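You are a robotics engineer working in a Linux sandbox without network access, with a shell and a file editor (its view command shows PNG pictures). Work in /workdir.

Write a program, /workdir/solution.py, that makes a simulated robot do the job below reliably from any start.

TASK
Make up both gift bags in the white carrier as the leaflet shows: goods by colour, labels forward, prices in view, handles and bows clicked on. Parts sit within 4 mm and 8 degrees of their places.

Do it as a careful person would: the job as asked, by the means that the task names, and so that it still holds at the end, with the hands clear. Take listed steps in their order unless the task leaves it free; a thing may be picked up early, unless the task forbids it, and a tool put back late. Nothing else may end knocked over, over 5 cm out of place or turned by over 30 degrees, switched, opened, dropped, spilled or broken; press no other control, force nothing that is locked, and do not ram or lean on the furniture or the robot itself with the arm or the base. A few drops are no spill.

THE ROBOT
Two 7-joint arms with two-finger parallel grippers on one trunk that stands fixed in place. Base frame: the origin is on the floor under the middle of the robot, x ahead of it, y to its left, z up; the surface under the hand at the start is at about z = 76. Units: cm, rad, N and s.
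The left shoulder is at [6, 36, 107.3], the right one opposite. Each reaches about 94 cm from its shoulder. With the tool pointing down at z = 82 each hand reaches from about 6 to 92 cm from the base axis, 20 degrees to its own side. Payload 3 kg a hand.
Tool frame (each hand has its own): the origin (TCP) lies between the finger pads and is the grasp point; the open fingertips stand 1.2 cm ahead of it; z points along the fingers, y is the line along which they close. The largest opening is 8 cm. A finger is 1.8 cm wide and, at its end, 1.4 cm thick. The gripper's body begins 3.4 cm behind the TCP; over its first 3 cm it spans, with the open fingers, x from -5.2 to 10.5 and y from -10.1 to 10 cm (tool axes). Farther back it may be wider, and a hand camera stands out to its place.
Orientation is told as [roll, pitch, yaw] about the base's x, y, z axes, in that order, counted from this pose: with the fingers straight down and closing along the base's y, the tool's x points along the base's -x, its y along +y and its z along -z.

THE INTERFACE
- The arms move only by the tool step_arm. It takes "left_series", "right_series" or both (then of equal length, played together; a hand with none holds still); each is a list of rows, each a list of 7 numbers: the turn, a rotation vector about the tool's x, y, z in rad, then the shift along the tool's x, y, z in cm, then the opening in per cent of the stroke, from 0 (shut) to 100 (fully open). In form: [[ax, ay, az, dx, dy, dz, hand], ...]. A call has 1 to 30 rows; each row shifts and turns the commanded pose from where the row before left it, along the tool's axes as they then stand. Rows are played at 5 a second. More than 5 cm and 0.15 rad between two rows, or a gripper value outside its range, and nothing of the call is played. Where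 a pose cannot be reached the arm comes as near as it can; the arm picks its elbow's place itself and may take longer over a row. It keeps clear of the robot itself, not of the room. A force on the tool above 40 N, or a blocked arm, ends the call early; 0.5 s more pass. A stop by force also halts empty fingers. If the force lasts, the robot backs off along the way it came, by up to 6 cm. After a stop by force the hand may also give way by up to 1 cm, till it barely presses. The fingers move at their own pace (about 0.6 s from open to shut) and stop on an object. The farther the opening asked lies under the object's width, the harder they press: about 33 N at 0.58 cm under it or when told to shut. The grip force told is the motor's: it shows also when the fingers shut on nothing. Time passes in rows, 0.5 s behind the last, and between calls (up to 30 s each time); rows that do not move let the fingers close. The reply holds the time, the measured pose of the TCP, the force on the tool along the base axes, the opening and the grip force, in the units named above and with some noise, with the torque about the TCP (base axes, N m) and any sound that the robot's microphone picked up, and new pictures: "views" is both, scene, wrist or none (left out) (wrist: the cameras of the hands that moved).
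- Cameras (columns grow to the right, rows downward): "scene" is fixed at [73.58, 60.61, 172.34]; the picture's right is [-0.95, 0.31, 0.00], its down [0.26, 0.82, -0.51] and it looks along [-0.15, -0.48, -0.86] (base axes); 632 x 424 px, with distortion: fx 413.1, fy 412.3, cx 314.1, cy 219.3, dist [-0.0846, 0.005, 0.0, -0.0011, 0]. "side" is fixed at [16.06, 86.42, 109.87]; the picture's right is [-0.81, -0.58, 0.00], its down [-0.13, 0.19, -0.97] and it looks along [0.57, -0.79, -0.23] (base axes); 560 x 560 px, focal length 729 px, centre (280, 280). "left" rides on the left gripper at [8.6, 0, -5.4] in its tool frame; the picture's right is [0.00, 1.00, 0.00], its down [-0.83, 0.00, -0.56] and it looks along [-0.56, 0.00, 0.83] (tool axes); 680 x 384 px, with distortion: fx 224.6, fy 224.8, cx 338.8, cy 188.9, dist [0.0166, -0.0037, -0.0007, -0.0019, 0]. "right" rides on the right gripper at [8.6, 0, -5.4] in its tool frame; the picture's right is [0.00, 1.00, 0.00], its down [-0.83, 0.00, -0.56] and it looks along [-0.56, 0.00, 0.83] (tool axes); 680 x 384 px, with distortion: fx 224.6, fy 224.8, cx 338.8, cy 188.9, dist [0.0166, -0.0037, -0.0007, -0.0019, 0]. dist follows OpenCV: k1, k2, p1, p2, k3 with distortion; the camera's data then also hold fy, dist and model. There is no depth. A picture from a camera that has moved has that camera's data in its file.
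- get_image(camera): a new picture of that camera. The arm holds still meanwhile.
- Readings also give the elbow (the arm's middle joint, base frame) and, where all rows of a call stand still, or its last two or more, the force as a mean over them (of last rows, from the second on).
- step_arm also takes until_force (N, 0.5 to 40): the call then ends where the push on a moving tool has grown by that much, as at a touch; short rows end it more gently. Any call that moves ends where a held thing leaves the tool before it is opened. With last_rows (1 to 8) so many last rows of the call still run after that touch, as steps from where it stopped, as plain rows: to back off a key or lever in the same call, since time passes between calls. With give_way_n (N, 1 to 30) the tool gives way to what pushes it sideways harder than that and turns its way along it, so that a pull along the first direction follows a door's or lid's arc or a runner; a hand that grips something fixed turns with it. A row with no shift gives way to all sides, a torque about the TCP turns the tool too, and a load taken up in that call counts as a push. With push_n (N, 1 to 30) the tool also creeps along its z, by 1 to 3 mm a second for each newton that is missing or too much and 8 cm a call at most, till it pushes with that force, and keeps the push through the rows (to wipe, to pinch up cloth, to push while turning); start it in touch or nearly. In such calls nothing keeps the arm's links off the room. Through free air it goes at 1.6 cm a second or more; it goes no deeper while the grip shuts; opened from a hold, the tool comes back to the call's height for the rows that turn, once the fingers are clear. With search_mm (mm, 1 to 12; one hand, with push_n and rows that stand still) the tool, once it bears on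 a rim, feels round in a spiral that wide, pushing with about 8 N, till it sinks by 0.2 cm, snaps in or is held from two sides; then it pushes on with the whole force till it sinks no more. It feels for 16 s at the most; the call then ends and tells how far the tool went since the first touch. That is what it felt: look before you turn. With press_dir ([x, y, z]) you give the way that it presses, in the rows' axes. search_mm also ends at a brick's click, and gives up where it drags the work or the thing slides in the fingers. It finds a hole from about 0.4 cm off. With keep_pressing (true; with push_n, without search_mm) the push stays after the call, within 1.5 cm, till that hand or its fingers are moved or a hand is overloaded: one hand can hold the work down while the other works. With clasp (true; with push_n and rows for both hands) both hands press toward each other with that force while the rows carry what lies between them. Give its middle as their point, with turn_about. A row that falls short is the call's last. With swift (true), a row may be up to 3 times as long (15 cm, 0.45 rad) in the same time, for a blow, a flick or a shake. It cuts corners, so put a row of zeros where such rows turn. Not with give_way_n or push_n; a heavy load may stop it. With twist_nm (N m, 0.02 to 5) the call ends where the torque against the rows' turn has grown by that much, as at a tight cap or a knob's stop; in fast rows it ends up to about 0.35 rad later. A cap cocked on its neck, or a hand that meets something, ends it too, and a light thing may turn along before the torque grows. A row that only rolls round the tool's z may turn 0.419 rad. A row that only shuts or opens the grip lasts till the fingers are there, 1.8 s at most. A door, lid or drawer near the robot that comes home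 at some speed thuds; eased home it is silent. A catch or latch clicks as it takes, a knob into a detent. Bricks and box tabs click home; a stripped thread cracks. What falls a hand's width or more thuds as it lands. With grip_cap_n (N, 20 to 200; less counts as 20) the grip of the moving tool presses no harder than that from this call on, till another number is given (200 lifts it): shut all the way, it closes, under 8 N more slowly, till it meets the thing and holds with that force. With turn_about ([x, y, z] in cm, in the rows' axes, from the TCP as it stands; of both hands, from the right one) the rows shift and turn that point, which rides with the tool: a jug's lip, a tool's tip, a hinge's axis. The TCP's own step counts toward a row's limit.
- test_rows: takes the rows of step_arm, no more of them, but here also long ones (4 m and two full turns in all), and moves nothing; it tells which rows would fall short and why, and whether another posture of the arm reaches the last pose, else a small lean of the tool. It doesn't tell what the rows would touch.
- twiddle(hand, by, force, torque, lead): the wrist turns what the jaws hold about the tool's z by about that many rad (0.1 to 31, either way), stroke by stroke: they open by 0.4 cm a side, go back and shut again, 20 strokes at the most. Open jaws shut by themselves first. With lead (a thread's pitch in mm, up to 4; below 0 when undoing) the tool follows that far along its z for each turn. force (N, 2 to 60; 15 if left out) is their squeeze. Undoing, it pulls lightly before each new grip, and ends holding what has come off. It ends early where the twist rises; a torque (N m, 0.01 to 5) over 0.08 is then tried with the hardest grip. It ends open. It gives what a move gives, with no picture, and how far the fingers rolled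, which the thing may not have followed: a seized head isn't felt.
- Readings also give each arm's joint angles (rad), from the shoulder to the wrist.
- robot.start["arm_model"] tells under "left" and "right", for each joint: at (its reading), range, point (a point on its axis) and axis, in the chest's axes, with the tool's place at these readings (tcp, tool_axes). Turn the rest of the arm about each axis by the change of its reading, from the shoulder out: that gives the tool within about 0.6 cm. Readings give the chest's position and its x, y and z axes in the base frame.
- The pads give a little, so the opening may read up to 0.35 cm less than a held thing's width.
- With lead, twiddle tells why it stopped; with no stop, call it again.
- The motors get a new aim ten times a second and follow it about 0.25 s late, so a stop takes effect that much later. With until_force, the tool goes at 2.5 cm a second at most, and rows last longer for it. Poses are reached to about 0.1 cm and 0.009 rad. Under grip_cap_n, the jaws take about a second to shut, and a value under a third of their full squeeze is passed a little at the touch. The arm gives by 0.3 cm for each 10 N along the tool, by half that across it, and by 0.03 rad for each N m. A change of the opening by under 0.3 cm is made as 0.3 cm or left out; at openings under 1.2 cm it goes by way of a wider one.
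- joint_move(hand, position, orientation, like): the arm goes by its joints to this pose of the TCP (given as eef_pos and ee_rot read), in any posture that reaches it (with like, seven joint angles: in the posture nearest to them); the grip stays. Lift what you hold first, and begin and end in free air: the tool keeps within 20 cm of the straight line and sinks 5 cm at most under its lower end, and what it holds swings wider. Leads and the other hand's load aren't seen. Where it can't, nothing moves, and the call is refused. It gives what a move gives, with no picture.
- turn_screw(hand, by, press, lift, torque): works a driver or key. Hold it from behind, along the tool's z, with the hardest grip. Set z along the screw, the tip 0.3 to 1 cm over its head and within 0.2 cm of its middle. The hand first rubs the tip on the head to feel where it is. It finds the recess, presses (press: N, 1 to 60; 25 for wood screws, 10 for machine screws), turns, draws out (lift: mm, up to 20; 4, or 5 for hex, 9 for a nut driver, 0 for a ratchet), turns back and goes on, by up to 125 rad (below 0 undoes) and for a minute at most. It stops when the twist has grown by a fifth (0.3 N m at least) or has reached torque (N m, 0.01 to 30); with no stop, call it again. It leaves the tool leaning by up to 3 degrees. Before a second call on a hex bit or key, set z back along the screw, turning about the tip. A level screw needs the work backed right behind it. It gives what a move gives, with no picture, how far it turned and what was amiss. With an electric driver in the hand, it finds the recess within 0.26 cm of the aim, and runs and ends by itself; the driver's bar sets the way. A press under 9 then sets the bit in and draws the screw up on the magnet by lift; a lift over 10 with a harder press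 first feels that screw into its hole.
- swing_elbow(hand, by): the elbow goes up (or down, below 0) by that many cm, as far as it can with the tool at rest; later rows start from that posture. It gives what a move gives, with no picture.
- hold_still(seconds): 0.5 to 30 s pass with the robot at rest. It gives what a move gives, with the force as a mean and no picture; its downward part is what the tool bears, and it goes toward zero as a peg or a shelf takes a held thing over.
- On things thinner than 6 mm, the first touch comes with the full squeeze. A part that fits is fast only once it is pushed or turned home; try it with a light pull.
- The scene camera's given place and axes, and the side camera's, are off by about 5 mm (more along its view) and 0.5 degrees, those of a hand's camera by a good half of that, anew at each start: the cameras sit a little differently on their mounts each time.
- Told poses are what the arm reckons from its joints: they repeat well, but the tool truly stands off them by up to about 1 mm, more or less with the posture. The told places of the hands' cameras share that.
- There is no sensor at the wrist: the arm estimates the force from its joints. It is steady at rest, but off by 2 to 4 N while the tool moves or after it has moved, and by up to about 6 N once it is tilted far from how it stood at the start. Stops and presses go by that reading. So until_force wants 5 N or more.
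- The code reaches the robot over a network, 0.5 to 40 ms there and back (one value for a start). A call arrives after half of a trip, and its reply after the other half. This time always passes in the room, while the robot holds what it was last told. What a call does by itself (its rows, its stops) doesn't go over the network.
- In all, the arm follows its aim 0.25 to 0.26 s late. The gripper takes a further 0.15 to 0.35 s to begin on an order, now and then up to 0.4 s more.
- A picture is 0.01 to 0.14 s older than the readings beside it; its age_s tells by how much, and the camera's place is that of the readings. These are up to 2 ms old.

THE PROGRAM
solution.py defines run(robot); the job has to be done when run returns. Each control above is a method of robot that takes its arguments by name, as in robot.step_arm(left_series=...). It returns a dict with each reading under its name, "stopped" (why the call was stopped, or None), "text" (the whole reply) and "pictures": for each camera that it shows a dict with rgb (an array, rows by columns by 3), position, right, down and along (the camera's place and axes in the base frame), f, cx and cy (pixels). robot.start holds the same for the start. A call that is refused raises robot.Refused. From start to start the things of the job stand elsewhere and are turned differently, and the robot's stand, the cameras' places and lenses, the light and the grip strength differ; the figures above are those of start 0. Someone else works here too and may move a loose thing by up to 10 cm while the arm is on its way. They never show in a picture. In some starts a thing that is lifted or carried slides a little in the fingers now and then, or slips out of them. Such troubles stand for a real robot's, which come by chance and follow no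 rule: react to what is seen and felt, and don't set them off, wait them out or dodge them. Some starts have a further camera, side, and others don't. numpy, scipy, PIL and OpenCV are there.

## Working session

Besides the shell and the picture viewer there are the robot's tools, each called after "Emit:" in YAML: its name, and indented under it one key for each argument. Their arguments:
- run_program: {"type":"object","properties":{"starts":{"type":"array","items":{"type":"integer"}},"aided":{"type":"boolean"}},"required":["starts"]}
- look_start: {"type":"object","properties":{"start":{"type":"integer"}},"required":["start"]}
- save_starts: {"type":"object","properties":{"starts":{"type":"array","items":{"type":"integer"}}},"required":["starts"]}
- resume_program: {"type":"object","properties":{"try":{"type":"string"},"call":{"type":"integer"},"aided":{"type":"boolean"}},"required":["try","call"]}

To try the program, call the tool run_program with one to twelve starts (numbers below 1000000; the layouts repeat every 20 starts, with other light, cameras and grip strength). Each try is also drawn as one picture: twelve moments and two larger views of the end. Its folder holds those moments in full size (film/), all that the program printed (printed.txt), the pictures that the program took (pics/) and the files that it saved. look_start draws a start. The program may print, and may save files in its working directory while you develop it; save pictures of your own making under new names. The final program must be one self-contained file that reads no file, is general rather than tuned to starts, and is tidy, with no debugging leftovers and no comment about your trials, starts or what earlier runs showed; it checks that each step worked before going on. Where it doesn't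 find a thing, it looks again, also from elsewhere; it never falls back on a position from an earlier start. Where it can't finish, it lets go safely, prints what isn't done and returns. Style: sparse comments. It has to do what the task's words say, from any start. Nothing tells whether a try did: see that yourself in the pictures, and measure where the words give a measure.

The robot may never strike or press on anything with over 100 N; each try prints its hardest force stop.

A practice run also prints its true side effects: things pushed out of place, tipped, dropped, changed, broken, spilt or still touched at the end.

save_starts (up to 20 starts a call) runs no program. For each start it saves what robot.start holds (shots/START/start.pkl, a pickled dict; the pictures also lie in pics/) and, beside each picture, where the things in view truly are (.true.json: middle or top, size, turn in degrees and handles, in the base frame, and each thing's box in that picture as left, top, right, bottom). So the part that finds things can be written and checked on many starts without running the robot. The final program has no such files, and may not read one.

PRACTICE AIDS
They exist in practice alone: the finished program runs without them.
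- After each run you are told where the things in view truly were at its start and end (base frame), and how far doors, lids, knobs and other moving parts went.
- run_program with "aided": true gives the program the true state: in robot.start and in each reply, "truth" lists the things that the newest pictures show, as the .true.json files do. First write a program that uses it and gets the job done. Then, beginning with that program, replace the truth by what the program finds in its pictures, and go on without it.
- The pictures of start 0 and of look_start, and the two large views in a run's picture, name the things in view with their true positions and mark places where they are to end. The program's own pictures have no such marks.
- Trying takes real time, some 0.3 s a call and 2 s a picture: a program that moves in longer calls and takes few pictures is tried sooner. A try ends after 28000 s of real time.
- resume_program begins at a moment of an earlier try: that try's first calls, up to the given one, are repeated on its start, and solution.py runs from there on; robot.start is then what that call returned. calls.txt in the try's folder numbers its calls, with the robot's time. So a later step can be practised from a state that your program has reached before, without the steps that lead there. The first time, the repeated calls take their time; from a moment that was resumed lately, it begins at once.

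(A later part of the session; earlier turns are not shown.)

Emit:
run_program:
  starts: [172,173,174,175,176,177,178,179,180,181,182,183]

```text
start 172: the program ran to its end; ended at 1335 s after 608 calls; force stops 0; side effects: none; picture: runs/027_start172/film.png
truly, at the start (base frame, cm): white bag carrier middle [77.4, 4.4, 77.2], turned -90.0 degrees; purple gift tote middle [82.4, 42.7, 81.5], turned -90.0 degrees; violet shower gel middle [66.8, -37.6, 85.3], turned -94.0 degrees; violet body mist middle [81.1, -29.7, 86.5], turned -91.0 degrees; purple rose pouf middle [66.1, 27.7, 81.4], turned -90.0 degrees; price flag middle [80.7, 27.0, 81.5], turned -90.0 degrees; orange gift tote middle [68.6, 42.7, 81.5], turned -90.0 degrees; citrus shower gel middle [75.0, -38.1, 85.3], turned -94.0 degrees; citrus body mist middle [69.3, -30.5, 86.5], turned -3.0 degrees; orange rose pouf middle [73.7, 27.7, 81.4], turned -90.0 degrees; price flag middle [86.2, 27.0, 81.5], turned -90.0 degrees; purple tote handle middle [85.4, -29.3, 85.0], turned -94.0 degrees; purple clip bow middle [67.9, -20.0, 80.9], turned -94.0 degrees; orange tote handle middle [90.9, -29.7, 85.0], turned -94.0 degrees; orange clip bow middle [78.0, -23.4, 78.8], turned 48.0 degrees; water glass middle [65.0, -58.3, 81.3], turned -90.0 degrees
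truly, at the end (base frame, cm): white bag carrier middle [77.4, 4.4, 77.2], turned -90.0 degrees; purple gift tote middle [77.3, 13.3, 81.7], turned -90.0 degrees; violet shower gel middle [80.0, 15.9, 85.9], turned -89.0 degrees; violet body mist middle [79.9, 9.5, 87.1], turned -90.0 degrees; purple rose pouf middle [74.7, 15.2, 86.1], turned -91.0 degrees; price flag middle [72.8, -9.0, 86.2], turned -90.0 degrees; orange gift tote middle [77.4, -4.5, 81.7], turned -90.0 degrees; citrus shower gel middle [79.9, -2.0, 85.9], turned -92.0 degrees; citrus body mist middle [79.9, -8.2, 87.1], turned -90.0 degrees; orange rose pouf middle [74.8, -2.6, 86.1], turned -88.0 degrees; price flag middle [73.0, 8.8, 86.2], turned -90.0 degrees; purple tote handle middle [77.3, 13.3, 91.8], turned -90.0 degrees; purple clip bow middle [77.3, 13.3, 102.2], turned -90.0 degrees; orange tote handle middle [77.4, -4.5, 91.8], turned -90.0 degrees; orange clip bow middle [77.4, -4.5, 102.2], turned -89.0 degrees; water glass middle [65.0, -58.3, 81.3], turned -90.0 degrees
Both bags are made up.

start 173: the program ran to its end; ended at 1125 s after 498 calls; force stops 0; side effects: none; picture: runs/027_start173/film.png
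truly, at the start (base frame, cm): white bag carrier middle [72.6, 4.4, 77.2], turned -89.0 degrees; purple gift tote middle [76.2, 45.8, 81.5], turned 89.0 degrees; violet shower gel middle [61.3, -31.6, 85.3], turned -7.0 degrees; violet body mist middle [77.3, -24.7, 86.5], turned 171.0 degrees; purple rose pouf middle [61.1, 27.7, 81.4], turned -90.0 degrees; price flag middle [75.7, 27.0, 81.5], turned -90.0 degrees; orange gift tote middle [63.6, 42.7, 81.5], turned -90.0 degrees; citrus shower gel middle [73.3, -32.1, 85.3], turned 19.0 degrees; citrus body mist middle [60.8, -12.2, 85.7], turned -81.0 degrees; orange rose pouf middle [68.7, 27.7, 81.4], turned -90.0 degrees; price flag middle [81.2, 27.0, 81.5], turned -90.0 degrees; purple tote handle middle [81.5, -29.8, 85.0], turned -91.0 degrees; purple clip bow middle [59.2, -22.2, 77.9], turned 63.0 degrees; orange tote handle middle [87.0, -29.9, 85.0], turned -91.0 degrees; orange clip bow middle [71.9, -21.3, 80.9], turned -91.0 degrees; bottle board middle [74.5, -29.6, 78.4], turned -91.0 degrees
truly, at the end (base frame, cm): white bag carrier middle [72.6, 4.4, 77.2], turned -89.0 degrees; purple gift tote middle [72.5, 13.2, 81.7], turned -88.0 degrees; violet shower gel middle [75.0, 16.1, 85.9], turned -88.0 degrees; violet body mist middle [75.1, 9.7, 87.1], turned -88.0 degrees; purple rose pouf middle [69.9, 15.0, 86.1], turned -87.0 degrees; price flag middle [68.5, -8.8, 86.2], turned -90.0 degrees; orange gift tote middle [72.7, -4.4, 81.7], turned -90.0 degrees; citrus shower gel middle [75.3, -1.8, 85.9], turned -93.0 degrees; citrus body mist middle [75.2, -8.0, 87.1], turned -88.0 degrees; orange rose pouf middle [70.1, -2.5, 86.1], turned -88.0 degrees; price flag middle [68.3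, 8.7, 86.2], turned -88.0 degrees; purple tote handle middle [72.5, 13.2, 91.8], turned -88.0 degrees; purple clip bow middle [72.5, 13.2, 102.2], turned -90.0 degrees; orange tote handle middle [72.7, -4.4, 91.8], turned -90.0 degrees; orange clip bow middle [72.7, -4.4, 102.2], turned -90.0 degrees; empty gift bag back handle middle [71.5, -64.8, 100.7], turned -88.0 degrees
Both bags are made up.

start 174: the program ran to its end; ended at 1353 s after 641 calls; force stops 0; side effects: none; picture: runs/027_start174/film.png
truly, at the start (base frame, cm): white bag carrier middle [79.6, -10.2, 77.2], turned -92.0 degrees; purple gift tote middle [82.4, 27.7, 81.5], turned -90.0 degrees; violet shower gel middle [66.8, -52.9, 85.3], turned -90.0 degrees; violet body mist middle [76.9, -45.8, 86.5], turned 8.0 degrees; purple rose pouf middle [66.1, 12.7, 81.4], turned -90.0 degrees; price flag middle [80.7, 12.0, 81.5], turned -90.0 degrees; orange gift tote middle [68.6, 27.7, 81.5], turned -90.0 degrees; citrus shower gel middle [75.0, -52.9, 85.3], turned -90.0 degrees; citrus body mist middle [66.8, -44.4, 86.5], turned -90.0 degrees; orange rose pouf middle [73.7, 12.7, 81.4], turned -90.0 degrees; price flag middle [86.2, 12.0, 81.5], turned -90.0 degrees; purple tote handle middle [84.8, -43.5, 85.0], turned -90.0 degrees; purple clip bow middle [61.5, -34.0, 77.8], turned -114.0 degrees; orange tote handle middle [90.3, -43.5, 85.0], turned -90.0 degrees; orange clip bow middle [75.0, -35.3, 80.9], turned -90.0 degrees; bag board middle [75.5, 21.5, 77.5], turned -90.0 degrees
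truly, at the end (base frame, cm): white bag carrier middle [79.6, -10.2, 77.2], turned -92.0 degrees; purple gift tote middle [80.1, -1.3, 81.7], turned -92.0 degrees; violet shower gel middle [82.9, 1.3, 85.9], turned -91.0 degrees; violet body mist middle [82.4, -5.1, 87.1], turned -92.0 degrees; purple rose pouf middle [77.5, 0.6, 86.1], turned -92.0 degrees; price flag middle [74.3, -23.0, 86.2], turned -92.0 degrees; orange gift tote middle [79.1, -18.9, 81.7], turned -92.0 degrees; citrus shower gel middle [81.7, -16.2, 85.9], turned -94.0 degrees; citrus body mist middle [81.5, -22.6, 87.1], turned -92.0 degrees; orange rose pouf middle [76.5, -16.9, 86.1], turned -89.0 degrees; price flag middle [75.6, -5.5, 86.2], turned -92.0 degrees; purple tote handle middle [80.1, -1.3, 91.8], turned -93.0 degrees; purple clip bow middle [80.0, -1.3, 102.2], turned -93.0 degrees; orange tote handle middle [79.1, -18.9, 91.8], turned -92.0 degrees; orange clip bow middle [79.1, -18.9, 102.2], turned -93.0 degrees; 25 dollar hang tag middle [63.8, 48.7, 76.0], turned 177.0 degrees
Both bags are made up.

start 175: the program ran to its end; ended at 1289 s after 567 calls; force stops 0; side effects: none; picture: runs/027_start175/film.png
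truly, at the start (base frame, cm): white bag carrier middle [66.4, 5.7, 77.2], turned -83.0 degrees; purple gift tote middle [71.1, 45.1, 81.5], turned -89.0 degrees; violet shower gel middle [57.7, -36.6, 85.3], turned -92.0 degrees; violet body mist middle [66.2, -28.3, 86.5], turned -92.0 degrees; purple rose pouf middle [55.1, 29.7, 81.4], turned -89.0 degrees; price flag middle [69.8, 29.3, 81.5], turned -89.0 degrees; orange gift tote middle [57.3, 44.8, 81.5], turned -89.0 degrees; citrus shower gel middle [65.9, -36.8, 85.3], turned -92.0 degrees; citrus body mist middle [59.2, -29.4, 86.5], turned -87.0 degrees; orange rose pouf middle [62.7, 29.9, 81.4], turned -89.0 degrees; price flag middle [75.3, 29.5, 81.5], turned -89.0 degrees; purple tote handle middle [76.0, -27.7, 85.0], turned -92.0 degrees; purple clip bow middle [54.6, -18.9, 78.1], turned 77.0 degrees; orange tote handle middle [81.5, -27.9, 85.0], turned -92.0 degrees; orange clip bow middle [68.7, -22.9, 78.2], turned -163.0 degrees; bottle board middle [69.0, -27.5, 78.4], turned -92.0 degrees
truly, at the end (base frame, cm): white bag carrier middle [66.4, 5.7, 77.2], turned -83.0 degrees; purple gift tote middle [65.3, 14.4, 81.7], turned -83.0 degrees; violet shower gel middle [67.6, 17.3, 85.9], turned -83.0 degrees; violet body mist middle [68.4, 10.9, 87.1], turned -85.0 degrees; purple rose pouf middle [62.4, 16.0, 86.1], turned -85.0 degrees; price flag middle [63.5, -7.9, 86.2], turned -83.0 degrees; orange gift tote middle [67.6, -2.9, 81.7], turned -83.0 degrees; citrus shower gel middle [69.9, 0.2, 85.9], turned -80.0 degrees; citrus body mist middle [70.5, -6.2, 87.1], turned -83.0 degrees; orange rose pouf middle [64.8, -1.4, 86.1], turned -83.0 degrees; price flag middle [61.2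, 9.4, 86.2], turned -83.0 degrees; purple tote handle middle [65.3, 14.4, 91.8], turned -83.0 degrees; purple clip bow middle [65.3, 14.4, 102.2], turned -82.0 degrees; orange tote handle middle [67.6, -2.9, 91.8], turned -83.0 degrees; orange clip bow middle [67.6, -2.9, 102.2], turned -81.0 degrees; empty gift bag back handle middle [66.5, -64.8, 100.7], turned -88.0 degrees
the orange bow slipped out of the hand
Both bags are made up.

start 176: the program ran to its end; ended at 1703 s after 733 calls; force stops 0; side effects: none; picture: runs/027_start176/film.png
truly, at the start (base frame, cm): white bag carrier middle [79.0, -11.0, 77.2], turned -90.0 degrees; purple gift tote middle [82.4, 27.7, 81.5], turned -90.0 degrees; violet shower gel middle [66.8, -52.9, 85.3], turned -90.0 degrees; violet body mist middle [79.9, -44.2, 86.5], turned -137.0 degrees; purple rose pouf middle [64.0, 6.4, 80.6], turned 178.0 degrees; price flag middle [80.7, 12.0, 81.5], turned -90.0 degrees; orange gift tote middle [68.6, 27.7, 81.5], turned -90.0 degrees; citrus shower gel middle [75.0, -52.9, 85.3], turned -90.0 degrees; citrus body mist middle [66.8, -44.4, 86.5], turned -90.0 degrees; orange rose pouf middle [73.7, 12.7, 81.4], turned -90.0 degrees; price flag middle [86.2, 12.0, 81.5], turned -90.0 degrees; purple tote handle middle [84.8, -43.5, 85.0], turned -90.0 degrees; purple clip bow middle [63.3, -34.1, 78.4], turned -129.0 degrees; orange tote handle middle [90.3, -43.5, 85.0], turned -90.0 degrees; orange clip bow middle [76.3, -31.2, 78.5], turned 167.0 degrees; bag board middle [75.5, 21.5, 77.5], turned -90.0 degrees
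truly, at the end (base frame, cm): white bag carrier middle [79.0, -11.0, 77.2], turned -90.0 degrees; purple gift tote middle [79.0, -2.1, 81.7], turned -90.0 degrees; violet shower gel middle [81.4, 0.6, 85.9], turned -92.0 degrees; violet body mist middle [81.5, -5.8, 87.1], turned -90.0 degrees; purple rose pouf middle [76.3, -0.2, 86.1], turned -88.0 degrees; price flag middle [74.4, -24.1, 86.2], turned -90.0 degrees; orange gift tote middle [79.1, -19.7, 81.7], turned -90.0 degrees; citrus shower gel middle [81.6, -17.1, 85.9], turned -93.0 degrees; citrus body mist middle [81.6, -23.3, 87.1], turned -89.0 degrees; orange rose pouf middle [76.4, -18.3, 86.1], turned -84.0 degrees; price flag middle [74.4, -6.5, 86.2], turned -91.0 degrees; purple tote handle middle [79.0, -2.1, 91.8], turned -90.0 degrees; purple clip bow middle [78.9, -2.1, 102.2], turned -87.0 degrees; orange tote handle middle [79.1, -19.7, 91.8], turned -90.0 degrees; orange clip bow middle [79.1, -19.7, 102.2], turned -88.0 degrees; 25 dollar hang tag middle [63.8, 48.7, 76.0], turned 177.0 degrees
the orange tote is not where it was
the orange pouf is not where it was
the orange pouf is not in its seat
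no free way for the left hand
Both bags are made up.

start 177: the program ran to its end; ended at 932 s after 444 calls; force stops 0; side effects: none; picture: runs/027_start177/film.png
truly, at the start (base frame, cm): white bag carrier middle [74.0, -6.0, 77.2], turned -90.0 degrees; purple gift tote middle [77.4, 32.7, 81.5], turned -90.0 degrees; violet shower gel middle [62.1, -47.9, 85.3], turned -88.0 degrees; violet body mist middle [69.9, -39.0, 86.5], turned -88.0 degrees; purple rose pouf middle [61.1, 17.7, 81.4], turned -90.0 degrees; price flag middle [75.7, 17.0, 81.5], turned -90.0 degrees; orange gift tote middle [63.6, 32.7, 81.5], turned -90.0 degrees; citrus shower gel middle [70.3, -47.5, 85.3], turned -88.0 degrees; citrus body mist middle [61.7, -39.4, 86.5], turned -88.0 degrees; orange rose pouf middle [68.7, 17.7, 81.4], turned -90.0 degrees; price flag middle [81.2, 17.0, 81.5], turned -90.0 degrees; purple tote handle middle [79.7, -37.7, 85.0], turned -88.0 degrees; purple clip bow middle [61.3, -25.5, 78.3], turned 175.0 degrees; orange tote handle middle [85.2, -37.5, 85.0], turned -88.0 degrees; orange clip bow middle [69.5, -29.9, 80.9], turned -88.0 degrees; water glass middle [60.0, -68.3, 81.3], turned -90.0 degrees
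truly, at the end (base frame, cm): white bag carrier middle [74.0, -6.0, 77.2], turned -90.0 degrees; purple gift tote middle [74.0, 2.9, 81.7], turned -90.0 degrees; violet shower gel middle [76.7, 5.7, 85.9], turned -87.0 degrees; violet body mist middle [76.7, -0.9, 87.1], turned -92.0 degrees; purple rose pouf middle [71.4, 4.8, 86.1], turned -90.0 degrees; price flag middle [69.6, -19.0, 86.2], turned -89.0 degrees; orange gift tote middle [74.1, -14.7, 81.7], turned -90.0 degrees; citrus shower gel middle [76.7, -11.9, 85.9], turned -90.0 degrees; citrus body mist middle [76.5, -18.3, 87.1], turned -89.0 degrees; orange rose pouf middle [71.4, -12.8, 86.1], turned -91.0 degrees; price flag middle [69.8, -1.5, 86.2], turned -90.0 degrees; purple tote handle middle [74.0, 2.9, 91.8], turned -90.0 degrees; purple clip bow middle [74.0, 2.9, 102.2], turned -88.0 degrees; orange tote handle middle [74.1, -14.7, 91.8], turned -90.0 degrees; orange clip bow middle [74.0, -14.7, 102.2], turned -89.0 degrees; 25 dollar hang tag middle [58.8, 53.7, 76.0], turned 177.0 degrees
Both bags are made up.

start 178: the program ran to its end; ended at 1165 s after 515 calls; force stops 0; side effects: none; picture: runs/027_start178/film.png
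truly, at the start (base frame, cm): white bag carrier middle [73.9, -11.0, 77.2], turned -90.0 degrees; purple gift tote middle [77.4, 27.7, 81.5], turned -90.0 degrees; violet shower gel middle [62.6, -53.0, 85.3], turned -93.0 degrees; violet body mist middle [75.9, -44.8, 86.5], turned 146.0 degrees; purple rose pouf middle [63.7, 22.7, 81.4], turned -175.0 degrees; price flag middle [75.7, 12.0, 81.5], turned -90.0 degrees; orange gift tote middle [63.5, 34.7, 81.5], turned -90.0 degrees; citrus shower gel middle [74.0, -53.2, 85.3], turned 131.0 degrees; citrus body mist middle [63.0, -44.5, 86.5], turned -93.0 degrees; orange rose pouf middle [61.5, 5.1, 80.6], turned 78.0 degrees; price flag middle [81.2, 12.0, 81.5], turned -90.0 degrees; purple tote handle middle [81.1, -44.4, 85.0], turned -93.0 degrees; purple clip bow middle [59.3, -34.4, 78.0], turned 71.0 degrees; orange tote handle middle [86.6, -44.7, 85.0], turned -93.0 degrees; orange clip bow middle [71.6, -35.8, 80.9], turned -93.0 degrees; bag board middle [70.5, 21.5, 77.5], turned -90.0 degrees
truly, at the end (base frame, cm): white bag carrier middle [73.9, -11.0, 77.2], turned -90.0 degrees; purple gift tote middle [73.8, -2.3, 81.7], turned -91.0 degrees; violet shower gel middle [76.5, 0.4, 85.9], turned -89.0 degrees; violet body mist middle [76.4, -6.0, 87.1], turned -91.0 degrees; purple rose pouf middle [71.2, -0.4, 86.1], turned -90.0 degrees; price flag middle [69.5, -24.1, 86.2], turned -90.0 degrees; orange gift tote middle [73.8, -19.7, 81.7], turned -90.0 degrees; citrus shower gel middle [76.5, -17.0, 85.9], turned -90.0 degrees; citrus body mist middle [76.2, -23.4, 87.1], turned -89.0 degrees; orange rose pouf middle [70.9, -17.8, 86.1], turned -93.0 degrees; price flag middle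 [69.4, -6.6, 86.2], turned -92.0 degrees; purple tote handle middle [73.8, -2.3, 91.8], turned -91.0 degrees; purple clip bow middle [73.8, -2.3, 102.2], turned -93.0 degrees; orange tote handle middle [73.8, -19.7, 91.8], turned -90.0 degrees; orange clip bow middle [73.7, -19.7, 102.2], turned -88.0 degrees; 25 dollar hang tag middle [58.8, 48.7, 76.0], turned 177.0 degrees
Both bags are made up.

start 179: the program ran to its end; ended at 1234 s after 547 calls; force stops 0; side effects: none; picture: runs/027_start179/film.png
truly, at the start (base frame, cm): white bag carrier middle [69.0, 9.0, 77.2], turned -90.0 degrees; purple gift tote middle [72.4, 47.7, 81.5], turned -90.0 degrees; violet shower gel middle [56.8, -32.9, 85.3], turned -90.0 degrees; violet body mist middle [80.7, 0.7, 78.3], turned 3.0 degrees; purple rose pouf middle [56.1, 32.7, 81.4], turned -90.0 degrees; price flag middle [70.7, 32.0, 81.5], turned -90.0 degrees; orange gift tote middle [57.3, 49.1, 81.5], turned 70.0 degrees; citrus shower gel middle [67.1, -33.2, 85.3], turned -10.0 degrees; citrus body mist middle [66.8, -25.6, 86.5], turned -123.0 degrees; orange rose pouf middle [63.7, 32.7, 81.4], turned -90.0 degrees; price flag middle [76.2, 32.0, 81.5], turned -90.0 degrees; purple tote handle middle [74.8, -23.5, 85.0], turned -90.0 degrees; purple clip bow middle [57.7, -10.5, 78.2], turned 172.0 degrees; orange tote handle middle [80.3, -23.5, 85.0], turned -90.0 degrees; orange clip bow middle [65.0, -15.3, 80.9], turned -90.0 degrees; bottle board middle [67.8, -23.5, 78.4], turned -90.0 degrees
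truly, at the end (base frame, cm): white bag carrier middle [69.0, 9.0, 77.2], turned -90.0 degrees; purple gift tote middle [69.0, 17.9, 81.7], turned -90.0 degrees; violet shower gel middle [71.6, 20.6, 85.9], turned -87.0 degrees; violet body mist middle [71.7, 14.1, 87.1], turned -90.0 degrees; purple rose pouf middle [66.4, 19.7, 86.1], turned -90.0 degrees; price flag middle [64.5, -4.0, 86.2], turned -90.0 degrees; orange gift tote middle [68.9, 0.3, 81.7], turned -90.0 degrees; citrus shower gel middle [71.4, 2.8, 85.9], turned -94.0 degrees; citrus body mist middle [71.4, -3.3, 87.1], turned -89.0 degrees; orange rose pouf middle [66.3, 2.3, 86.1], turned -89.0 degrees; price flag middle [64.4, 13.4, 86.2], turned -90.0 degrees; purple tote handle middle [69.0, 17.9, 91.8], turned -90.0 degrees; purple clip bow middle [68.9, 17.9, 102.2], turned -88.0 degrees; orange tote handle middle [68.9, 0.3, 91.8], turned -90.0 degrees; orange clip bow middle [68.9, 0.3, 102.2], turned -89.0 degrees; empty gift bag back handle middle [66.5, -59.8, 100.7], turned -88.0 degrees
Both bags are made up.

start 180: the program ran to its end; ended at 1233 s after 543 calls; force stops 0; side effects: none; picture: runs/027_start180/film.png
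truly, at the start (base frame, cm): white bag carrier middle [72.5, -0.7, 77.2], turned -87.0 degrees; purple gift tote middle [77.4, 37.7, 81.5], turned -90.0 degrees; violet shower gel middle [61.8, -42.9, 85.3], turned -90.0 degrees; violet body mist middle [86.1, -17.3, 85.7], turned 94.0 degrees; purple rose pouf middle [61.1, 22.7, 81.4], turned -90.0 degrees; price flag middle [75.7, 22.0, 81.5], turned -90.0 degrees; orange gift tote middle [62.9, 43.7, 81.5], turned -76.0 degrees; citrus shower gel middle [74.1, -43.1, 85.3], turned -137.0 degrees; citrus body mist middle [59.8, -33.9, 86.5], turned -38.0 degrees; orange rose pouf middle [68.7, 22.7, 81.4], turned -90.0 degrees; price flag middle [81.2, 22.0, 81.5], turned -90.0 degrees; purple tote handle middle [79.8, -33.5, 85.0], turned -90.0 degrees; purple clip bow middle [56.9, -16.1, 77.3], turned -105.0 degrees; orange tote handle middle [85.3, -33.5, 85.0], turned -90.0 degrees; orange clip bow middle [70.0, -25.3, 80.9], turned -90.0 degrees; bag board middle [70.5, 31.5, 77.5], turned -90.0 degrees
truly, at the end (base frame, cm): white bag carrier middle [72.5, -0.7, 77.2], turned -87.0 degrees; purple gift tote middle [71.9, 8.0, 81.7], turned -87.0 degrees; violet shower gel middle [74.4, 10.9, 85.9], turned -85.0 degrees; violet body mist middle [74.7, 4.3, 87.1], turned -89.0 degrees; purple rose pouf middle [69.3, 9.8, 86.1], turned -87.0 degrees; price flag middle [68.9, -14.0, 86.2], turned -87.0 degrees; orange gift tote middle [72.9, -9.4, 81.7], turned -87.0 degrees; citrus shower gel middle [75.5, -6.6, 85.9], turned -86.0 degrees; citrus body mist middle [75.6, -12.9, 87.1], turned -86.0 degrees; orange rose pouf middle [70.4, -7.5, 86.1], turned -88.0 degrees; price flag middle [67.5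, 3.3, 86.2], turned -87.0 degrees; purple tote handle middle [71.9, 8.0, 91.8], turned -87.0 degrees; purple clip bow middle [71.9, 8.0, 102.2], turned -87.0 degrees; orange tote handle middle [72.9, -9.4, 91.8], turned -88.0 degrees; orange clip bow middle [72.9, -9.4, 102.2], turned -86.0 degrees; water glass middle [60.0, -63.3, 81.3], turned -90.0 degrees
Both bags are made up.

start 181: the program ran to its end; ended at 1356 s after 595 calls; force stops 0; side effects: none; picture: runs/027_start181/film.png
truly, at the start (base frame, cm): white bag carrier middle [74.0, -1.0, 77.2], turned -90.0 degrees; purple gift tote middle [77.4, 37.7, 81.5], turned -90.0 degrees; violet shower gel middle [61.8, -42.9, 85.3], turned -90.0 degrees; violet body mist middle [83.8, -21.6, 86.5], turned -97.0 degrees; purple rose pouf middle [61.1, 22.7, 81.4], turned -90.0 degrees; price flag middle [75.7, 22.0, 81.5], turned -90.0 degrees; orange gift tote middle [63.6, 37.7, 81.5], turned -90.0 degrees; citrus shower gel middle [70.0, -42.9, 85.3], turned -90.0 degrees; citrus body mist middle [59.3, -33.7, 86.5], turned 50.0 degrees; orange rose pouf middle [68.7, 22.7, 81.4], turned -90.0 degrees; price flag middle [81.2, 22.0, 81.5], turned -90.0 degrees; purple tote handle middle [79.8, -33.5, 85.0], turned -90.0 degrees; purple clip bow middle [57.3, -21.5, 77.9], turned 78.0 degrees; orange tote handle middle [85.3, -33.5, 85.0], turned -90.0 degrees; orange clip bow middle [67.3, -24.2, 78.8], turned -97.0 degrees; bottle board middle [72.8, -33.5, 78.4], turned -90.0 degrees
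truly, at the end (base frame, cm): white bag carrier middle [74.0, -1.0, 77.2], turned -90.0 degrees; purple gift tote middle [74.1, 7.7, 81.7], turned -91.0 degrees; violet shower gel middle [76.8, 10.2, 85.9], turned -88.0 degrees; violet body mist middle [76.7, 4.0, 87.1], turned -91.0 degrees; purple rose pouf middle [71.5, 9.7, 86.1], turned -90.0 degrees; price flag middle [69.4, -14.2, 86.2], turned -90.0 degrees; orange gift tote middle [74.1, -9.8, 81.7], turned -90.0 degrees; citrus shower gel middle [76.7, -7.2, 85.9], turned -93.0 degrees; citrus body mist middle [76.7, -13.6, 87.1], turned -94.0 degrees; orange rose pouf middle [71.6, -7.9, 86.1], turned -90.0 degrees; price flag middle [69.4, 3.4, 86.2], turned -91.0 degrees; purple tote handle middle [74.1, 7.7, 91.8], turned -91.0 degrees; purple clip bow middle [74.0, 7.7, 102.2], turned -93.0 degrees; orange tote handle middle [74.1, -9.8, 91.8], turned -90.0 degrees; orange clip bow middle [74.1, -9.8, 102.2], turned -89.0 degrees; water glass middle [60.0, -63.3, 81.3], turned -90.0 degrees
the orange bow slipped out of the hand
Both bags are made up.

start 182: the program ran to its end; ended at 1182 s after 543 calls; force stops 0; side effects: none; picture: runs/027_start182/film.png
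truly, at the start (base frame, cm): white bag carrier middle [79.0, 4.0, 77.2], turned -90.0 degrees; purple gift tote middle [80.7, 44.6, 81.5], turned -87.0 degrees; violet shower gel middle [68.2, -35.2, 85.3], turned -2.0 degrees; violet body mist middle [75.0, -29.4, 86.5], turned -90.0 degrees; purple rose pouf middle [65.3, 20.6, 80.6], turned -160.0 degrees; price flag middle [79.9, 28.9, 81.5], turned -87.0 degrees; orange gift tote middle [66.9, 43.8, 81.5], turned -87.0 degrees; citrus shower gel middle [75.0, -37.9, 85.3], turned -90.0 degrees; citrus body mist middle [80.5, -22.1, 86.5], turned -8.0 degrees; orange rose pouf middle [72.9, 29.2, 81.4], turned -87.0 degrees; price flag middle [85.4, 29.2, 81.5], turned -87.0 degrees; purple tote handle middle [84.8, -28.5, 85.0], turned -90.0 degrees; purple clip bow middle [63.4, -16.6, 78.1], turned 36.0 degrees; orange tote handle middle [90.3, -28.5, 85.0], turned -90.0 degrees; orange clip bow middle [72.5, -17.7, 78.8], turned -128.0 degrees; 25 dollar hang tag middle [63.8, 63.7, 76.0], turned 177.0 degrees
truly, at the end (base frame, cm): white bag carrier middle [79.0, 4.0, 77.2], turned -90.0 degrees; purple gift tote middle [79.0, 12.8, 81.7], turned -90.0 degrees; violet shower gel middle [81.8, 15.4, 85.9], turned -91.0 degrees; violet body mist middle [81.7, 9.1, 87.1], turned -90.0 degrees; purple rose pouf middle [76.4, 14.7, 86.1], turned -90.0 degrees; price flag middle [74.4, -9.1, 86.2], turned -90.0 degrees; orange gift tote middle [79.1, -4.7, 81.7], turned -90.0 degrees; citrus shower gel middle [81.7, -1.9, 85.9], turned -90.0 degrees; citrus body mist middle [81.6, -8.3, 87.1], turned -90.0 degrees; orange rose pouf middle [76.5, -2.7, 86.1], turned -91.0 degrees; price flag middle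 [74.4, 8.5, 86.2], turned -91.0 degrees; purple tote handle middle [79.0, 12.8, 91.8], turned -90.0 degrees; purple clip bow middle [79.0, 12.8, 102.2], turned -88.0 degrees; orange tote handle middle [79.1, -4.7, 91.8], turned -90.0 degrees; orange clip bow middle [79.1, -4.7, 102.2], turned -90.0 degrees; water glass middle [65.0, -58.3, 81.3], turned -90.0 degrees
Both bags are made up.

start 183: the program ran to its end; ended at 1458 s after 670 calls; force stops 0; side effects: none; picture: runs/027_start183/film.png
truly, at the start (base frame, cm): white bag carrier middle [78.1, 4.1, 77.2], turned -93.0 degrees; purple gift tote middle [82.4, 42.7, 81.5], turned -90.0 degrees; violet shower gel middle [69.1, -36.7, 85.3], turned 2.0 degrees; violet body mist middle [80.1, -28.8, 86.5], turned 5.0 degrees; purple rose pouf middle [63.6, 21.0, 80.6], turned 152.0 degrees; price flag middle [80.7, 27.0, 81.5], turned -90.0 degrees; orange gift tote middle [68.6, 42.7, 81.5], turned -90.0 degrees; citrus shower gel middle [76.2, -38.0, 85.3], turned -87.0 degrees; citrus body mist middle [67.7, -29.9, 86.5], turned -87.0 degrees; orange rose pouf middle [73.7, 27.7, 81.4], turned -90.0 degrees; price flag middle [86.2, 27.0, 81.5], turned -90.0 degrees; purple tote handle middle [85.6, -28.2, 85.0], turned -87.0 degrees; purple clip bow middle [63.7, -21.6, 78.3], turned -107.0 degrees; orange tote handle middle [91.1, -27.9, 85.0], turned -87.0 degrees; orange clip bow middle [74.0, -20.8, 80.3], turned 86.0 degrees; water glass middle [65.0, -58.3, 81.3], turned -90.0 degrees
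truly, at the end (base frame, cm): white bag carrier middle [78.1, 4.1, 77.2], turned -93.0 degrees; purple gift tote middle [78.6, 12.8, 81.7], turned -93.0 degrees; violet shower gel middle [81.5, 15.1, 85.9], turned -94.0 degrees; violet body mist middle [81.0, 8.9, 87.1], turned -95.0 degrees; purple rose pouf middle [76.2, 14.8, 86.1], turned -93.0 degrees; price flag middle [72.7, -8.8, 86.2], turned -93.0 degrees; orange gift tote middle [77.5, -4.7, 81.7], turned -93.0 degrees; citrus shower gel middle [80.2, -2.2, 85.9], turned -96.0 degrees; citrus body mist middle [79.8, -8.6, 87.1], turned -95.0 degrees; orange rose pouf middle [75.0, -2.6, 86.1], turned -94.0 degrees; price flag middle [74.0, 8.6, 86.2], turned -92.0 degrees; purple tote handle middle [78.6, 12.8, 91.8], turned -93.0 degrees; purple clip bow middle [78.6, 12.8, 102.2], turned -93.0 degrees; orange tote handle middle [77.5, -4.7, 91.8], turned -93.0 degrees; orange clip bow middle [77.5, -4.7, 102.2], turned -94.0 degrees; water glass middle [65.0, -58.3, 81.3], turned -90.0 degrees
the purple mist is not where it was
the orange bow is not where it was
the orange bow is not where it was
Both bags are made up.
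```

```bash
cd /workdir
ls runs/027_start176 | head -20; cat tmp/ends.py; python tmp/ends.py 027
```

```text
calls.txt
film
film.png
pics
printed.txt
solution.py
import pickle,glob,sys,numpy as np,collections,os
W={'shower gel':(2.6,2.62,4.2),'body mist':(2.6,-3.66,5.4),'rose pouf':(-2.6,1.9,4.4),'price flag':(-4.4,-4.42,4.5),'tote handle':(0,0,10.1),'clip bow':(0,0,20.5)}
E=collections.defaultdict(list)
for run in sys.argv[1:]:
  for d in sorted(glob.glob(f'/workdir/runs/{run}_*')):
    if 'Both bags' not in open(d+'/printed.txt').read(): continue
    L=pickle.load(open(d+'/log.pkl','rb')); last={}
    for s in L:
        for t in s['truth'] or []:
            k=t['name']
            if 'flag' in k:
                if abs(t['centre'][2]-86.2)>.5: continue
                k+=str(t['centre'][1]>last['white bag carrier']['centre'][1]-3)
            last[k]=t
    for c,names in (('purple',('purple','violet','price flagTrue')),('orange',('orange','citrus','price flagFalse'))):
        T=last[c+' gift tote']; a=np.radians(T['yaw']+90); R=np.array([[np.cos(a),np.sin(a),0],[-np.sin(a),np.cos(a),0],[0,0,1]])
        for k,t in last.items():
            for w,goal in W.items():
                if w in k and k.startswith(names) and 'empty' not in k:
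                    e=R@(np.array(t['centre'])-T['centre'])-goal
                    if np.linalg.norm(e)<1.5: E[w].append((*e,(t['yaw']-T['yaw']+180)%360-180,t['tilt'] or 0,os.path.basename(d)+c[0]))
for w,a in E.items():
    A=np.array([x[:5] for x in a],float); n=np.linalg.norm(A[:,:3],axis=1)
    print(w,len(a),'mean',A.mean(0).round(2),'sd',A.std(0).round(2)); print('    worst',[(a[i][5],round(n[i],2),A[i,:3].round(2).tolist()) for i in np.argsort(-n)[:3]],'yaw',np.sort(np.abs(A[:,3]))[-4:],'tilt',np.sort(A[:,4])[-4:])Traceback (most recent call last):
  File "/workdir/tmp/ends.py", line 7, in <module>
    L=pickle.load(open(d+'/log.pkl','rb')); last={}
                  ~~~~^^^^^^^^^^^^^^^^^^^
FileNotFoundError: [Errno 2] No such file or directory: '/workdir/runs/027_start172/log.pkl'
```

View /workdir/runs/027_start176/film.png

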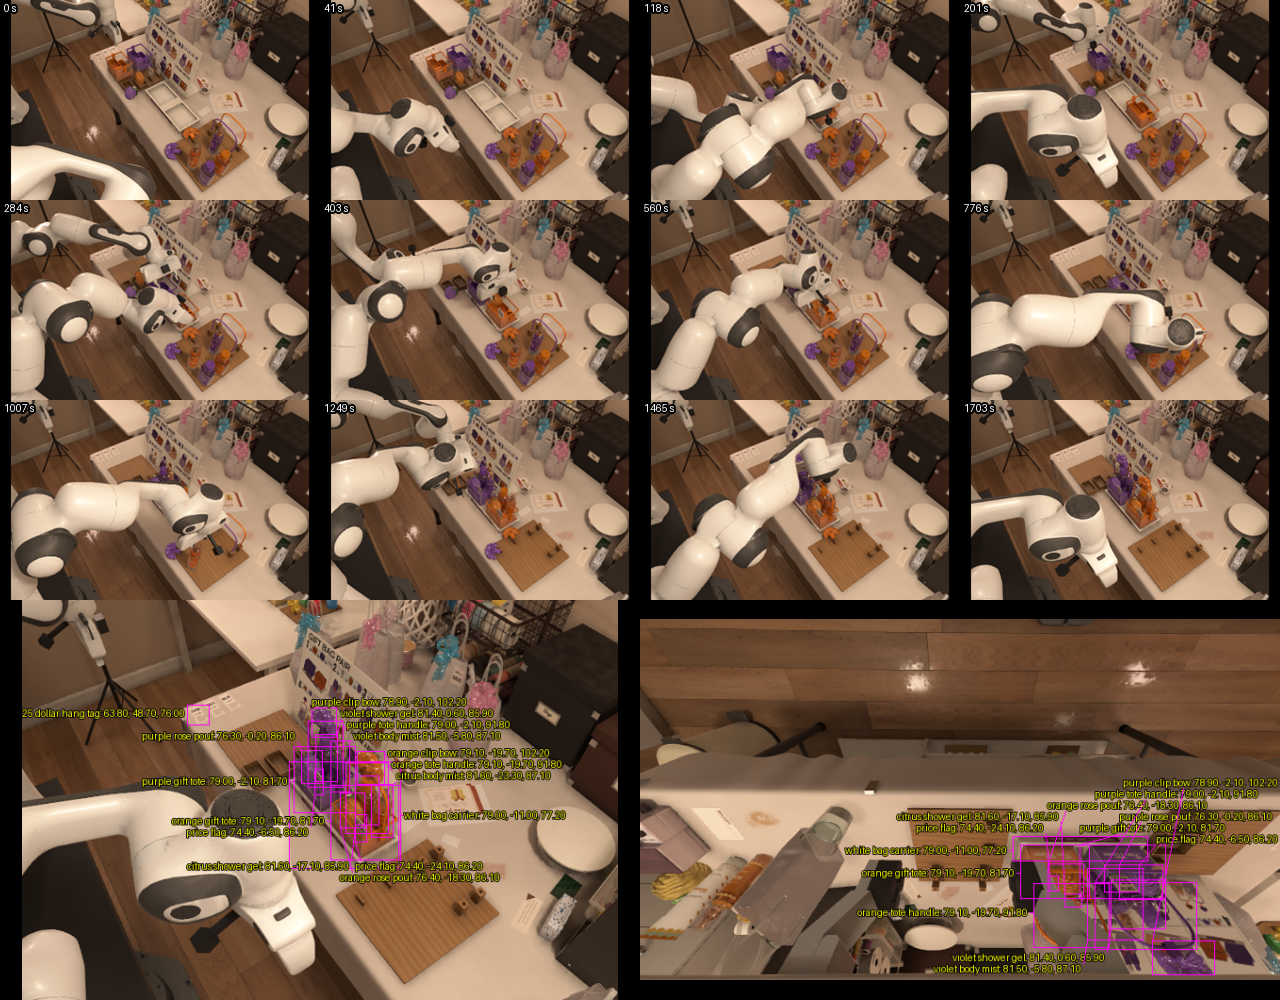

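```bash
cd /workdir && cat runs/027_start176/printed.txt; mkdir -p tmp/endtxt && cat > tmp/endtxt/027.txt <<'E'
172 77.4 4.4 -90 | 77.3 13.3 -90  80.0 15.9 -89  79.9 9.5 -90  74.7 15.2 -91  73.0 8.8 -90  77.3 13.3 -90  77.3 13.3 -90 | 77.4 -4.5 -90  79.9 -2.0 -92  79.9 -8.2 -90  74.8 -2.6 -88  72.8 -9.0 -90  77.4 -4.5 -90  77.4 -4.5 -89
173 72.6 4.4 -89 | 72.5 13.2 -88  75.0 16.1 -88  75.1 9.7 -88  69.9 15.0 -87  68.3 8.7 -88  72.5 13.2 -88  72.5 13.2 -90 | 72.7 -4.4 -90  75.3 -1.8 -93  75.2 -8.0 -88  70.1 -2.5 -88  68.5 -8.8 -90  72.7 -4.4 -90  72.7 -4.4 -90
174 79.6 -10.2 -92 | 80.1 -1.3 -92  82.9 1.3 -91  82.4 -5.1 -92  77.5 0.6 -92  75.6 -5.5 -92  80.1 -1.3 -93  80.0 -1.3 -93 | 79.1 -18.9 -92  81.7 -16.2 -94  81.5 -22.6 -92  76.5 -16.9 -89  74.3 -23.0 -92  79.1 -18.9 -92  79.1 -18.9 -93
175 66.4 5.7 -83 | 65.3 14.4 -83  67.6 17.3 -83  68.4 10.9 -85  62.4 16.0 -85  61.2 9.4 -83  65.3 14.4 -83  65.3 14.4 -82 | 67.6 -2.9 -83  69.9 0.2 -80  70.5 -6.2 -83  64.8 -1.4 -83  63.5 -7.9 -83  67.6 -2.9 -83  67.6 -2.9 -81
176 79.0 -11.0 -90 | 79.0 -2.1 -90  81.4 0.6 -92  81.5 -5.8 -90  76.3 -0.2 -88  74.4 -6.5 -91  79.0 -2.1 -90  78.9 -2.1 -87 | 79.1 -19.7 -90  81.6 -17.1 -93  81.6 -23.3 -89  76.4 -18.3 -84  74.4 -24.1 -90  79.1 -19.7 -90  79.1 -19.7 -88
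177 74.0 -6.0 -90 | 74.0 2.9 -90  76.7 5.7 -87  76.7 -0.9 -92  71.4 4.8 -90  69.8 -1.5 -90  74.0 2.9 -90  74.0 2.9 -88 | 74.1 -14.7 -90  76.7 -11.9 -90  76.5 -18.3 -89  71.4 -12.8 -91  69.6 -19.0 -89  74.1 -14.7 -90  74.0 -14.7 -89
178 73.9 -11.0 -90 | 73.8 -2.3 -91  76.5 0.4 -89  76.4 -6.0 -91  71.2 -0.4 -90  69.4 -6.6 -92  73.8 -2.3 -91  73.8 -2.3 -93 | 73.8 -19.7 -90  76.5 -17.0 -90  76.2 -23.4 -89  70.9 -17.8 -93  69.5 -24.1 -90  73.8 -19.7 -90  73.7 -19.7 -88
179 69.0 9.0 -90 | 69.0 17.9 -90  71.6 20.6 -87  71.7 14.1 -90  66.4 19.7 -90  64.4 13.4 -90  69.0 17.9 -90  68.9 17.9 -88 | 68.9 0.3 -90  71.4 2.8 -94  71.4 -3.3 -89  66.3 2.3 -89  64.5 -4.0 -90  68.9 0.3 -90  68.9 0.3 -89
180 72.5 -0.7 -87 | 71.9 8.0 -87  74.4 10.9 -85  74.7 4.3 -89  69.3 9.8 -87  67.5 3.3 -87  71.9 8.0 -87  71.9 8.0 -87 | 72.9 -9.4 -87  75.5 -6.6 -86  75.6 -12.9 -86  70.4 -7.5 -88  68.9 -14.0 -87  72.9 -9.4 -88  72.9 -9.4 -86
181 74.0 -1.0 -90 | 74.1 7.7 -91  76.8 10.2 -88  76.7 4.0 -91  71.5 9.7 -90  69.4 3.4 -91  74.1 7.7 -91  74.0 7.7 -93 | 74.1 -9.8 -90  76.7 -7.2 -93  76.7 -13.6 -94  71.6 -7.9 -90  69.4 -14.2 -90  74.1 -9.8 -90  74.1 -9.8 -89
182 79.0 4.0 -90 | 79.0 12.8 -90  81.8 15.4 -91  81.7 9.1 -90  76.4 14.7 -90  74.4 8.5 -91  79.0 12.8 -90  79.0 12.8 -88 | 79.1 -4.7 -90  81.7 -1.9 -90  81.6 -8.3 -90  76.5 -2.7 -91  74.4 -9.1 -90  79.1 -4.7 -90  79.1 -4.7 -90
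183 78.1 4.1 -93 | 78.6 12.8 -93  81.5 15.1 -94  81.0 8.9 -95  76.2 14.8 -93  74.0 8.6 -92  78.6 12.8 -93  78.6 12.8 -93 | 77.5 -4.7 -93  80.2 -2.2 -96  79.8 -8.6 -95  75.0 -2.6 -94  72.7 -8.8 -93  77.5 -4.7 -93  77.5 -4.7 -94
E
cat > tmp/ends2.py <<'E'
import sys,numpy as np
W=dict(gel=(2.6,2.62),mist=(2.6,-3.66),pouf=(-2.6,1.9),flag=(-4.4,-4.42),handle=(0,0),bow=(0,0))
def rel(a,b):
    t=np.radians(a[2]+90); R=np.array([[np.cos(t),np.sin(t)],[-np.sin(t),np.cos(t)]]); return R@(b[:2]-a[:2]),(b[2]-a[2]+90)%180-90
for line in open(sys.argv[1]):
    h,p,o=line.split('|'); s,*c=h.split(); c=np.array(c,float); out=[]
    for n,g,y in(('p',p,8.8),('o',o,-8.8)):
        A=np.array(g.split(),float).reshape(-1,3); e,a=rel(c,A[0]); out.append((np.linalg.norm(e-(0,y)),abs(a),n+' tote'))
        for (k,w),b in zip(W.items(),A[1:]):
            e,a=rel(A[0],b); out.append((np.linalg.norm(e-w),abs(a),n+' '+k))
    out.sort(reverse=True); print(s,' '.join('%s %.2f'%(x[2],x[0]) for x in out[:3]),'| max yaw',max(x[1] for x in out))
E
python tmp/ends2.py tmp/endtxt/027.txt; cat runs/027_start176/calls.txt | wc -l; ls runs/027_start176/pics | wc -l
```

```text
the orange tote is not where it was
the orange pouf is not where it was
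the orange pouf is not in its seat
no free way for the left hand
Both bags are made up.
172 o flag 0.22 o gel 0.16 p tote 0.14 | max yaw 2.0
173 o flag 0.20 p gel 0.19 p mist 0.14 | max yaw 3.0
174 o flag 0.30 p tote 0.22 o tote 0.21 | max yaw 3.0
175 p flag 0.28 o flag 0.28 p mist 0.20 | max yaw 3.0
176 o pouf 0.51 o flag 0.30 p gel 0.22 | max yaw 6.0
177 o mist 0.21 p gel 0.21 p flag 0.20 | max yaw 3.0
178 o pouf 0.30 o mist 0.20 p tote 0.14 | max yaw 3.0
179 p flag 0.22 p mist 0.17 o gel 0.16 | max yaw 4.0
180 p flag 0.24 o pouf 0.24 p mist 0.18 | max yaw 2.0
181 o flag 0.30 p flag 0.23 p tote 0.14 | max yaw 4.0
182 o flag 0.30 p flag 0.23 p gel 0.20 | max yaw 2.0
183 p gel 0.25 o flag 0.19 o mist 0.15 | max yaw 3.0
733
398
```

```bash
cd /workdir && sed -n 150,330p runs/027_start176/calls.txt | cut -c1-150; ls runs/027_start176/pics | head -5
```

```text
150 323.4 s get_image
151 324.7 s step_arm
152 326.4 s step_arm
153 328.7 s step_arm
154 330.1 s step_arm
155 331.8 s step_arm
156 331.8 s get_image
157 331.9 s get_image
158 337.5 s step_arm
159 342.1 s step_arm
160 342.1 s get_image
161 345.9 s step_arm
162 349.7 s step_arm
163 349.8 s get_image
164 355.9 s step_arm
165 355.9 s get_image
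166 361.3 s step_arm
167 361.3 s get_image
168 366.9 s step_arm
169 366.9 s get_image
170 371.2 s step_arm
171 371.3 s get_image
172 378.7 s step_arm
173 380.6 s step_arm
174 380.7 s get_image
175 381.8 s step_arm
176 384.0 s step_arm
177 385.9 s step_arm
178 387.3 s step_arm
179 388.8 s step_arm
180 389.9 s step_arm
181 394.3 s step_arm
182 394.3 s get_image
183 402.6 s step_arm
184 407.9 s step_arm
185 407.9 s get_image
186 415.4 s step_arm
187 422.0 s step_arm
188 427.2 s step_arm
189 427.2 s get_image
190 430.1 s step_arm
191 434.4 s step_arm
192 436.6 s step_arm
193 436.6 s get_image
194 444.9 s step_arm
195 450.2 s step_arm
196 450.2 s get_image
197 457.3 s step_arm
198 464.0 s step_arm
199 469.5 s step_arm
200 469.6 s get_image
201 471.9 s step_arm
202 472.8 s step_arm
203 474.8 s step_arm
204 476.3 s step_arm
205 478.2 s step_arm
206 479.6 s step_arm
207 481.6 s step_arm
208 482.9 s step_arm
209 484.9 s step_arm
210 484.9 s get_image
211 484.9 s get_image
212 490.4 s step_arm
213 497.1 s step_arm
214 498.2 s step_arm
215 498.3 s get_image
216 502.2 s step_arm
217 502.2 s get_image
218 508.3 s step_arm
219 508.3 s get_image
220 514.7 s step_arm
221 518.6 s step_arm
222 518.6 s get_image
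223 523.4 s step_arm
224 523.4 s get_image
225 530.3 s step_arm
226 531.2 s step_arm
227 531.2 s get_image
228 536.5 s step_arm
229 536.5 s get_image
230 541.6 s step_arm
231 541.6 s get_image
232 548.6 s step_arm
233 548.7 s get_image
234 549.8 s step_arm
235 552.0 s step_arm
236 553.9 s step_arm
237 559.6 s step_arm
238 561.8 s step_arm
239 562.9 s step_arm
240 564.0 s step_arm
241 564.0 s get_image
242 568.6 s step_arm
243 568.6 s get_image
244 576.7 s step_arm
245 583.2 s step_arm
246 587.8 s step_arm
247 587.8 s get_image
248 590.1 s step_arm
249 597.0 s step_arm
250 601.7 s step_arm
251 603.5 s step_arm
252 603.5 s get_image
253 608.0 s step_arm
254 608.0 s get_image
255 615.9 s step_arm
256 622.5 s step_arm
257 627.4 s step_arm
258 627.4 s get_image
259 629.5 s step_arm
260 630.5 s step_arm
261 632.4 s step_arm
262 633.7 s step_arm
263 635.7 s step_arm
264 637.0 s step_arm
265 639.0 s step_arm
266 640.3 s step_arm
267 642.2 s step_arm
268 642.3 s get_image
269 642.3 s get_image
270 646.7 s step_arm
271 653.7 s step_arm
272 657.7 s step_arm
273 657.8 s get_image
274 664.5 s step_arm
275 665.6 s step_arm
276 665.6 s get_image
277 671.2 s step_arm
278 671.2 s get_image
279 678.5 s step_arm
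280 683.1 s step_arm
281 683.2 s get_image
282 684.3 s step_arm
283 686.3 s step_arm
284 688.2 s step_arm
285 690.1 s step_arm
286 691.6 s step_arm
287 695.3 s step_arm
288 695.3 s get_image
289 699.6 s step_arm
290 699.6 s get_image
291 705.4 s step_arm
292 705.4 s get_image
293 706.7 s step_arm
294 707.7 s step_arm
295 709.6 s step_arm
296 711.1 s step_arm
297 713.1 s step_arm
298 714.2 s step_arm
299 716.4 s step_arm
300 717.7 s step_arm
301 719.6 s step_arm
302 719.6 s get_image
303 719.7 s get_image
304 725.1 s step_arm
305 729.9 s step_arm
306 729.9 s get_image
307 731.1 s step_arm
308 733.2 s step_arm
309 735.1 s step_arm
310 737.0 s step_arm
311 738.5 s step_arm
312 743.6 s step_arm
313 743.6 s get_image
314 747.7 s step_arm
315 747.8 s get_image
316 749.8 s step_arm
317 749.9 s get_image
318 752.0 s step_arm
319 753.0 s step_arm
320 754.9 s step_arm
321 756.2 s step_arm
322 758.2 s step_arm
323 759.5 s step_arm
324 761.7 s step_arm
325 763.0 s step_arm
326 764.7 s step_arm
327 764.8 s get_image
328 764.8 s get_image
329 769.6 s step_arm
330 776.2 s step_arm
000_left.json
000_left.png
000_right.json
000_right.png
000_scene.json
```

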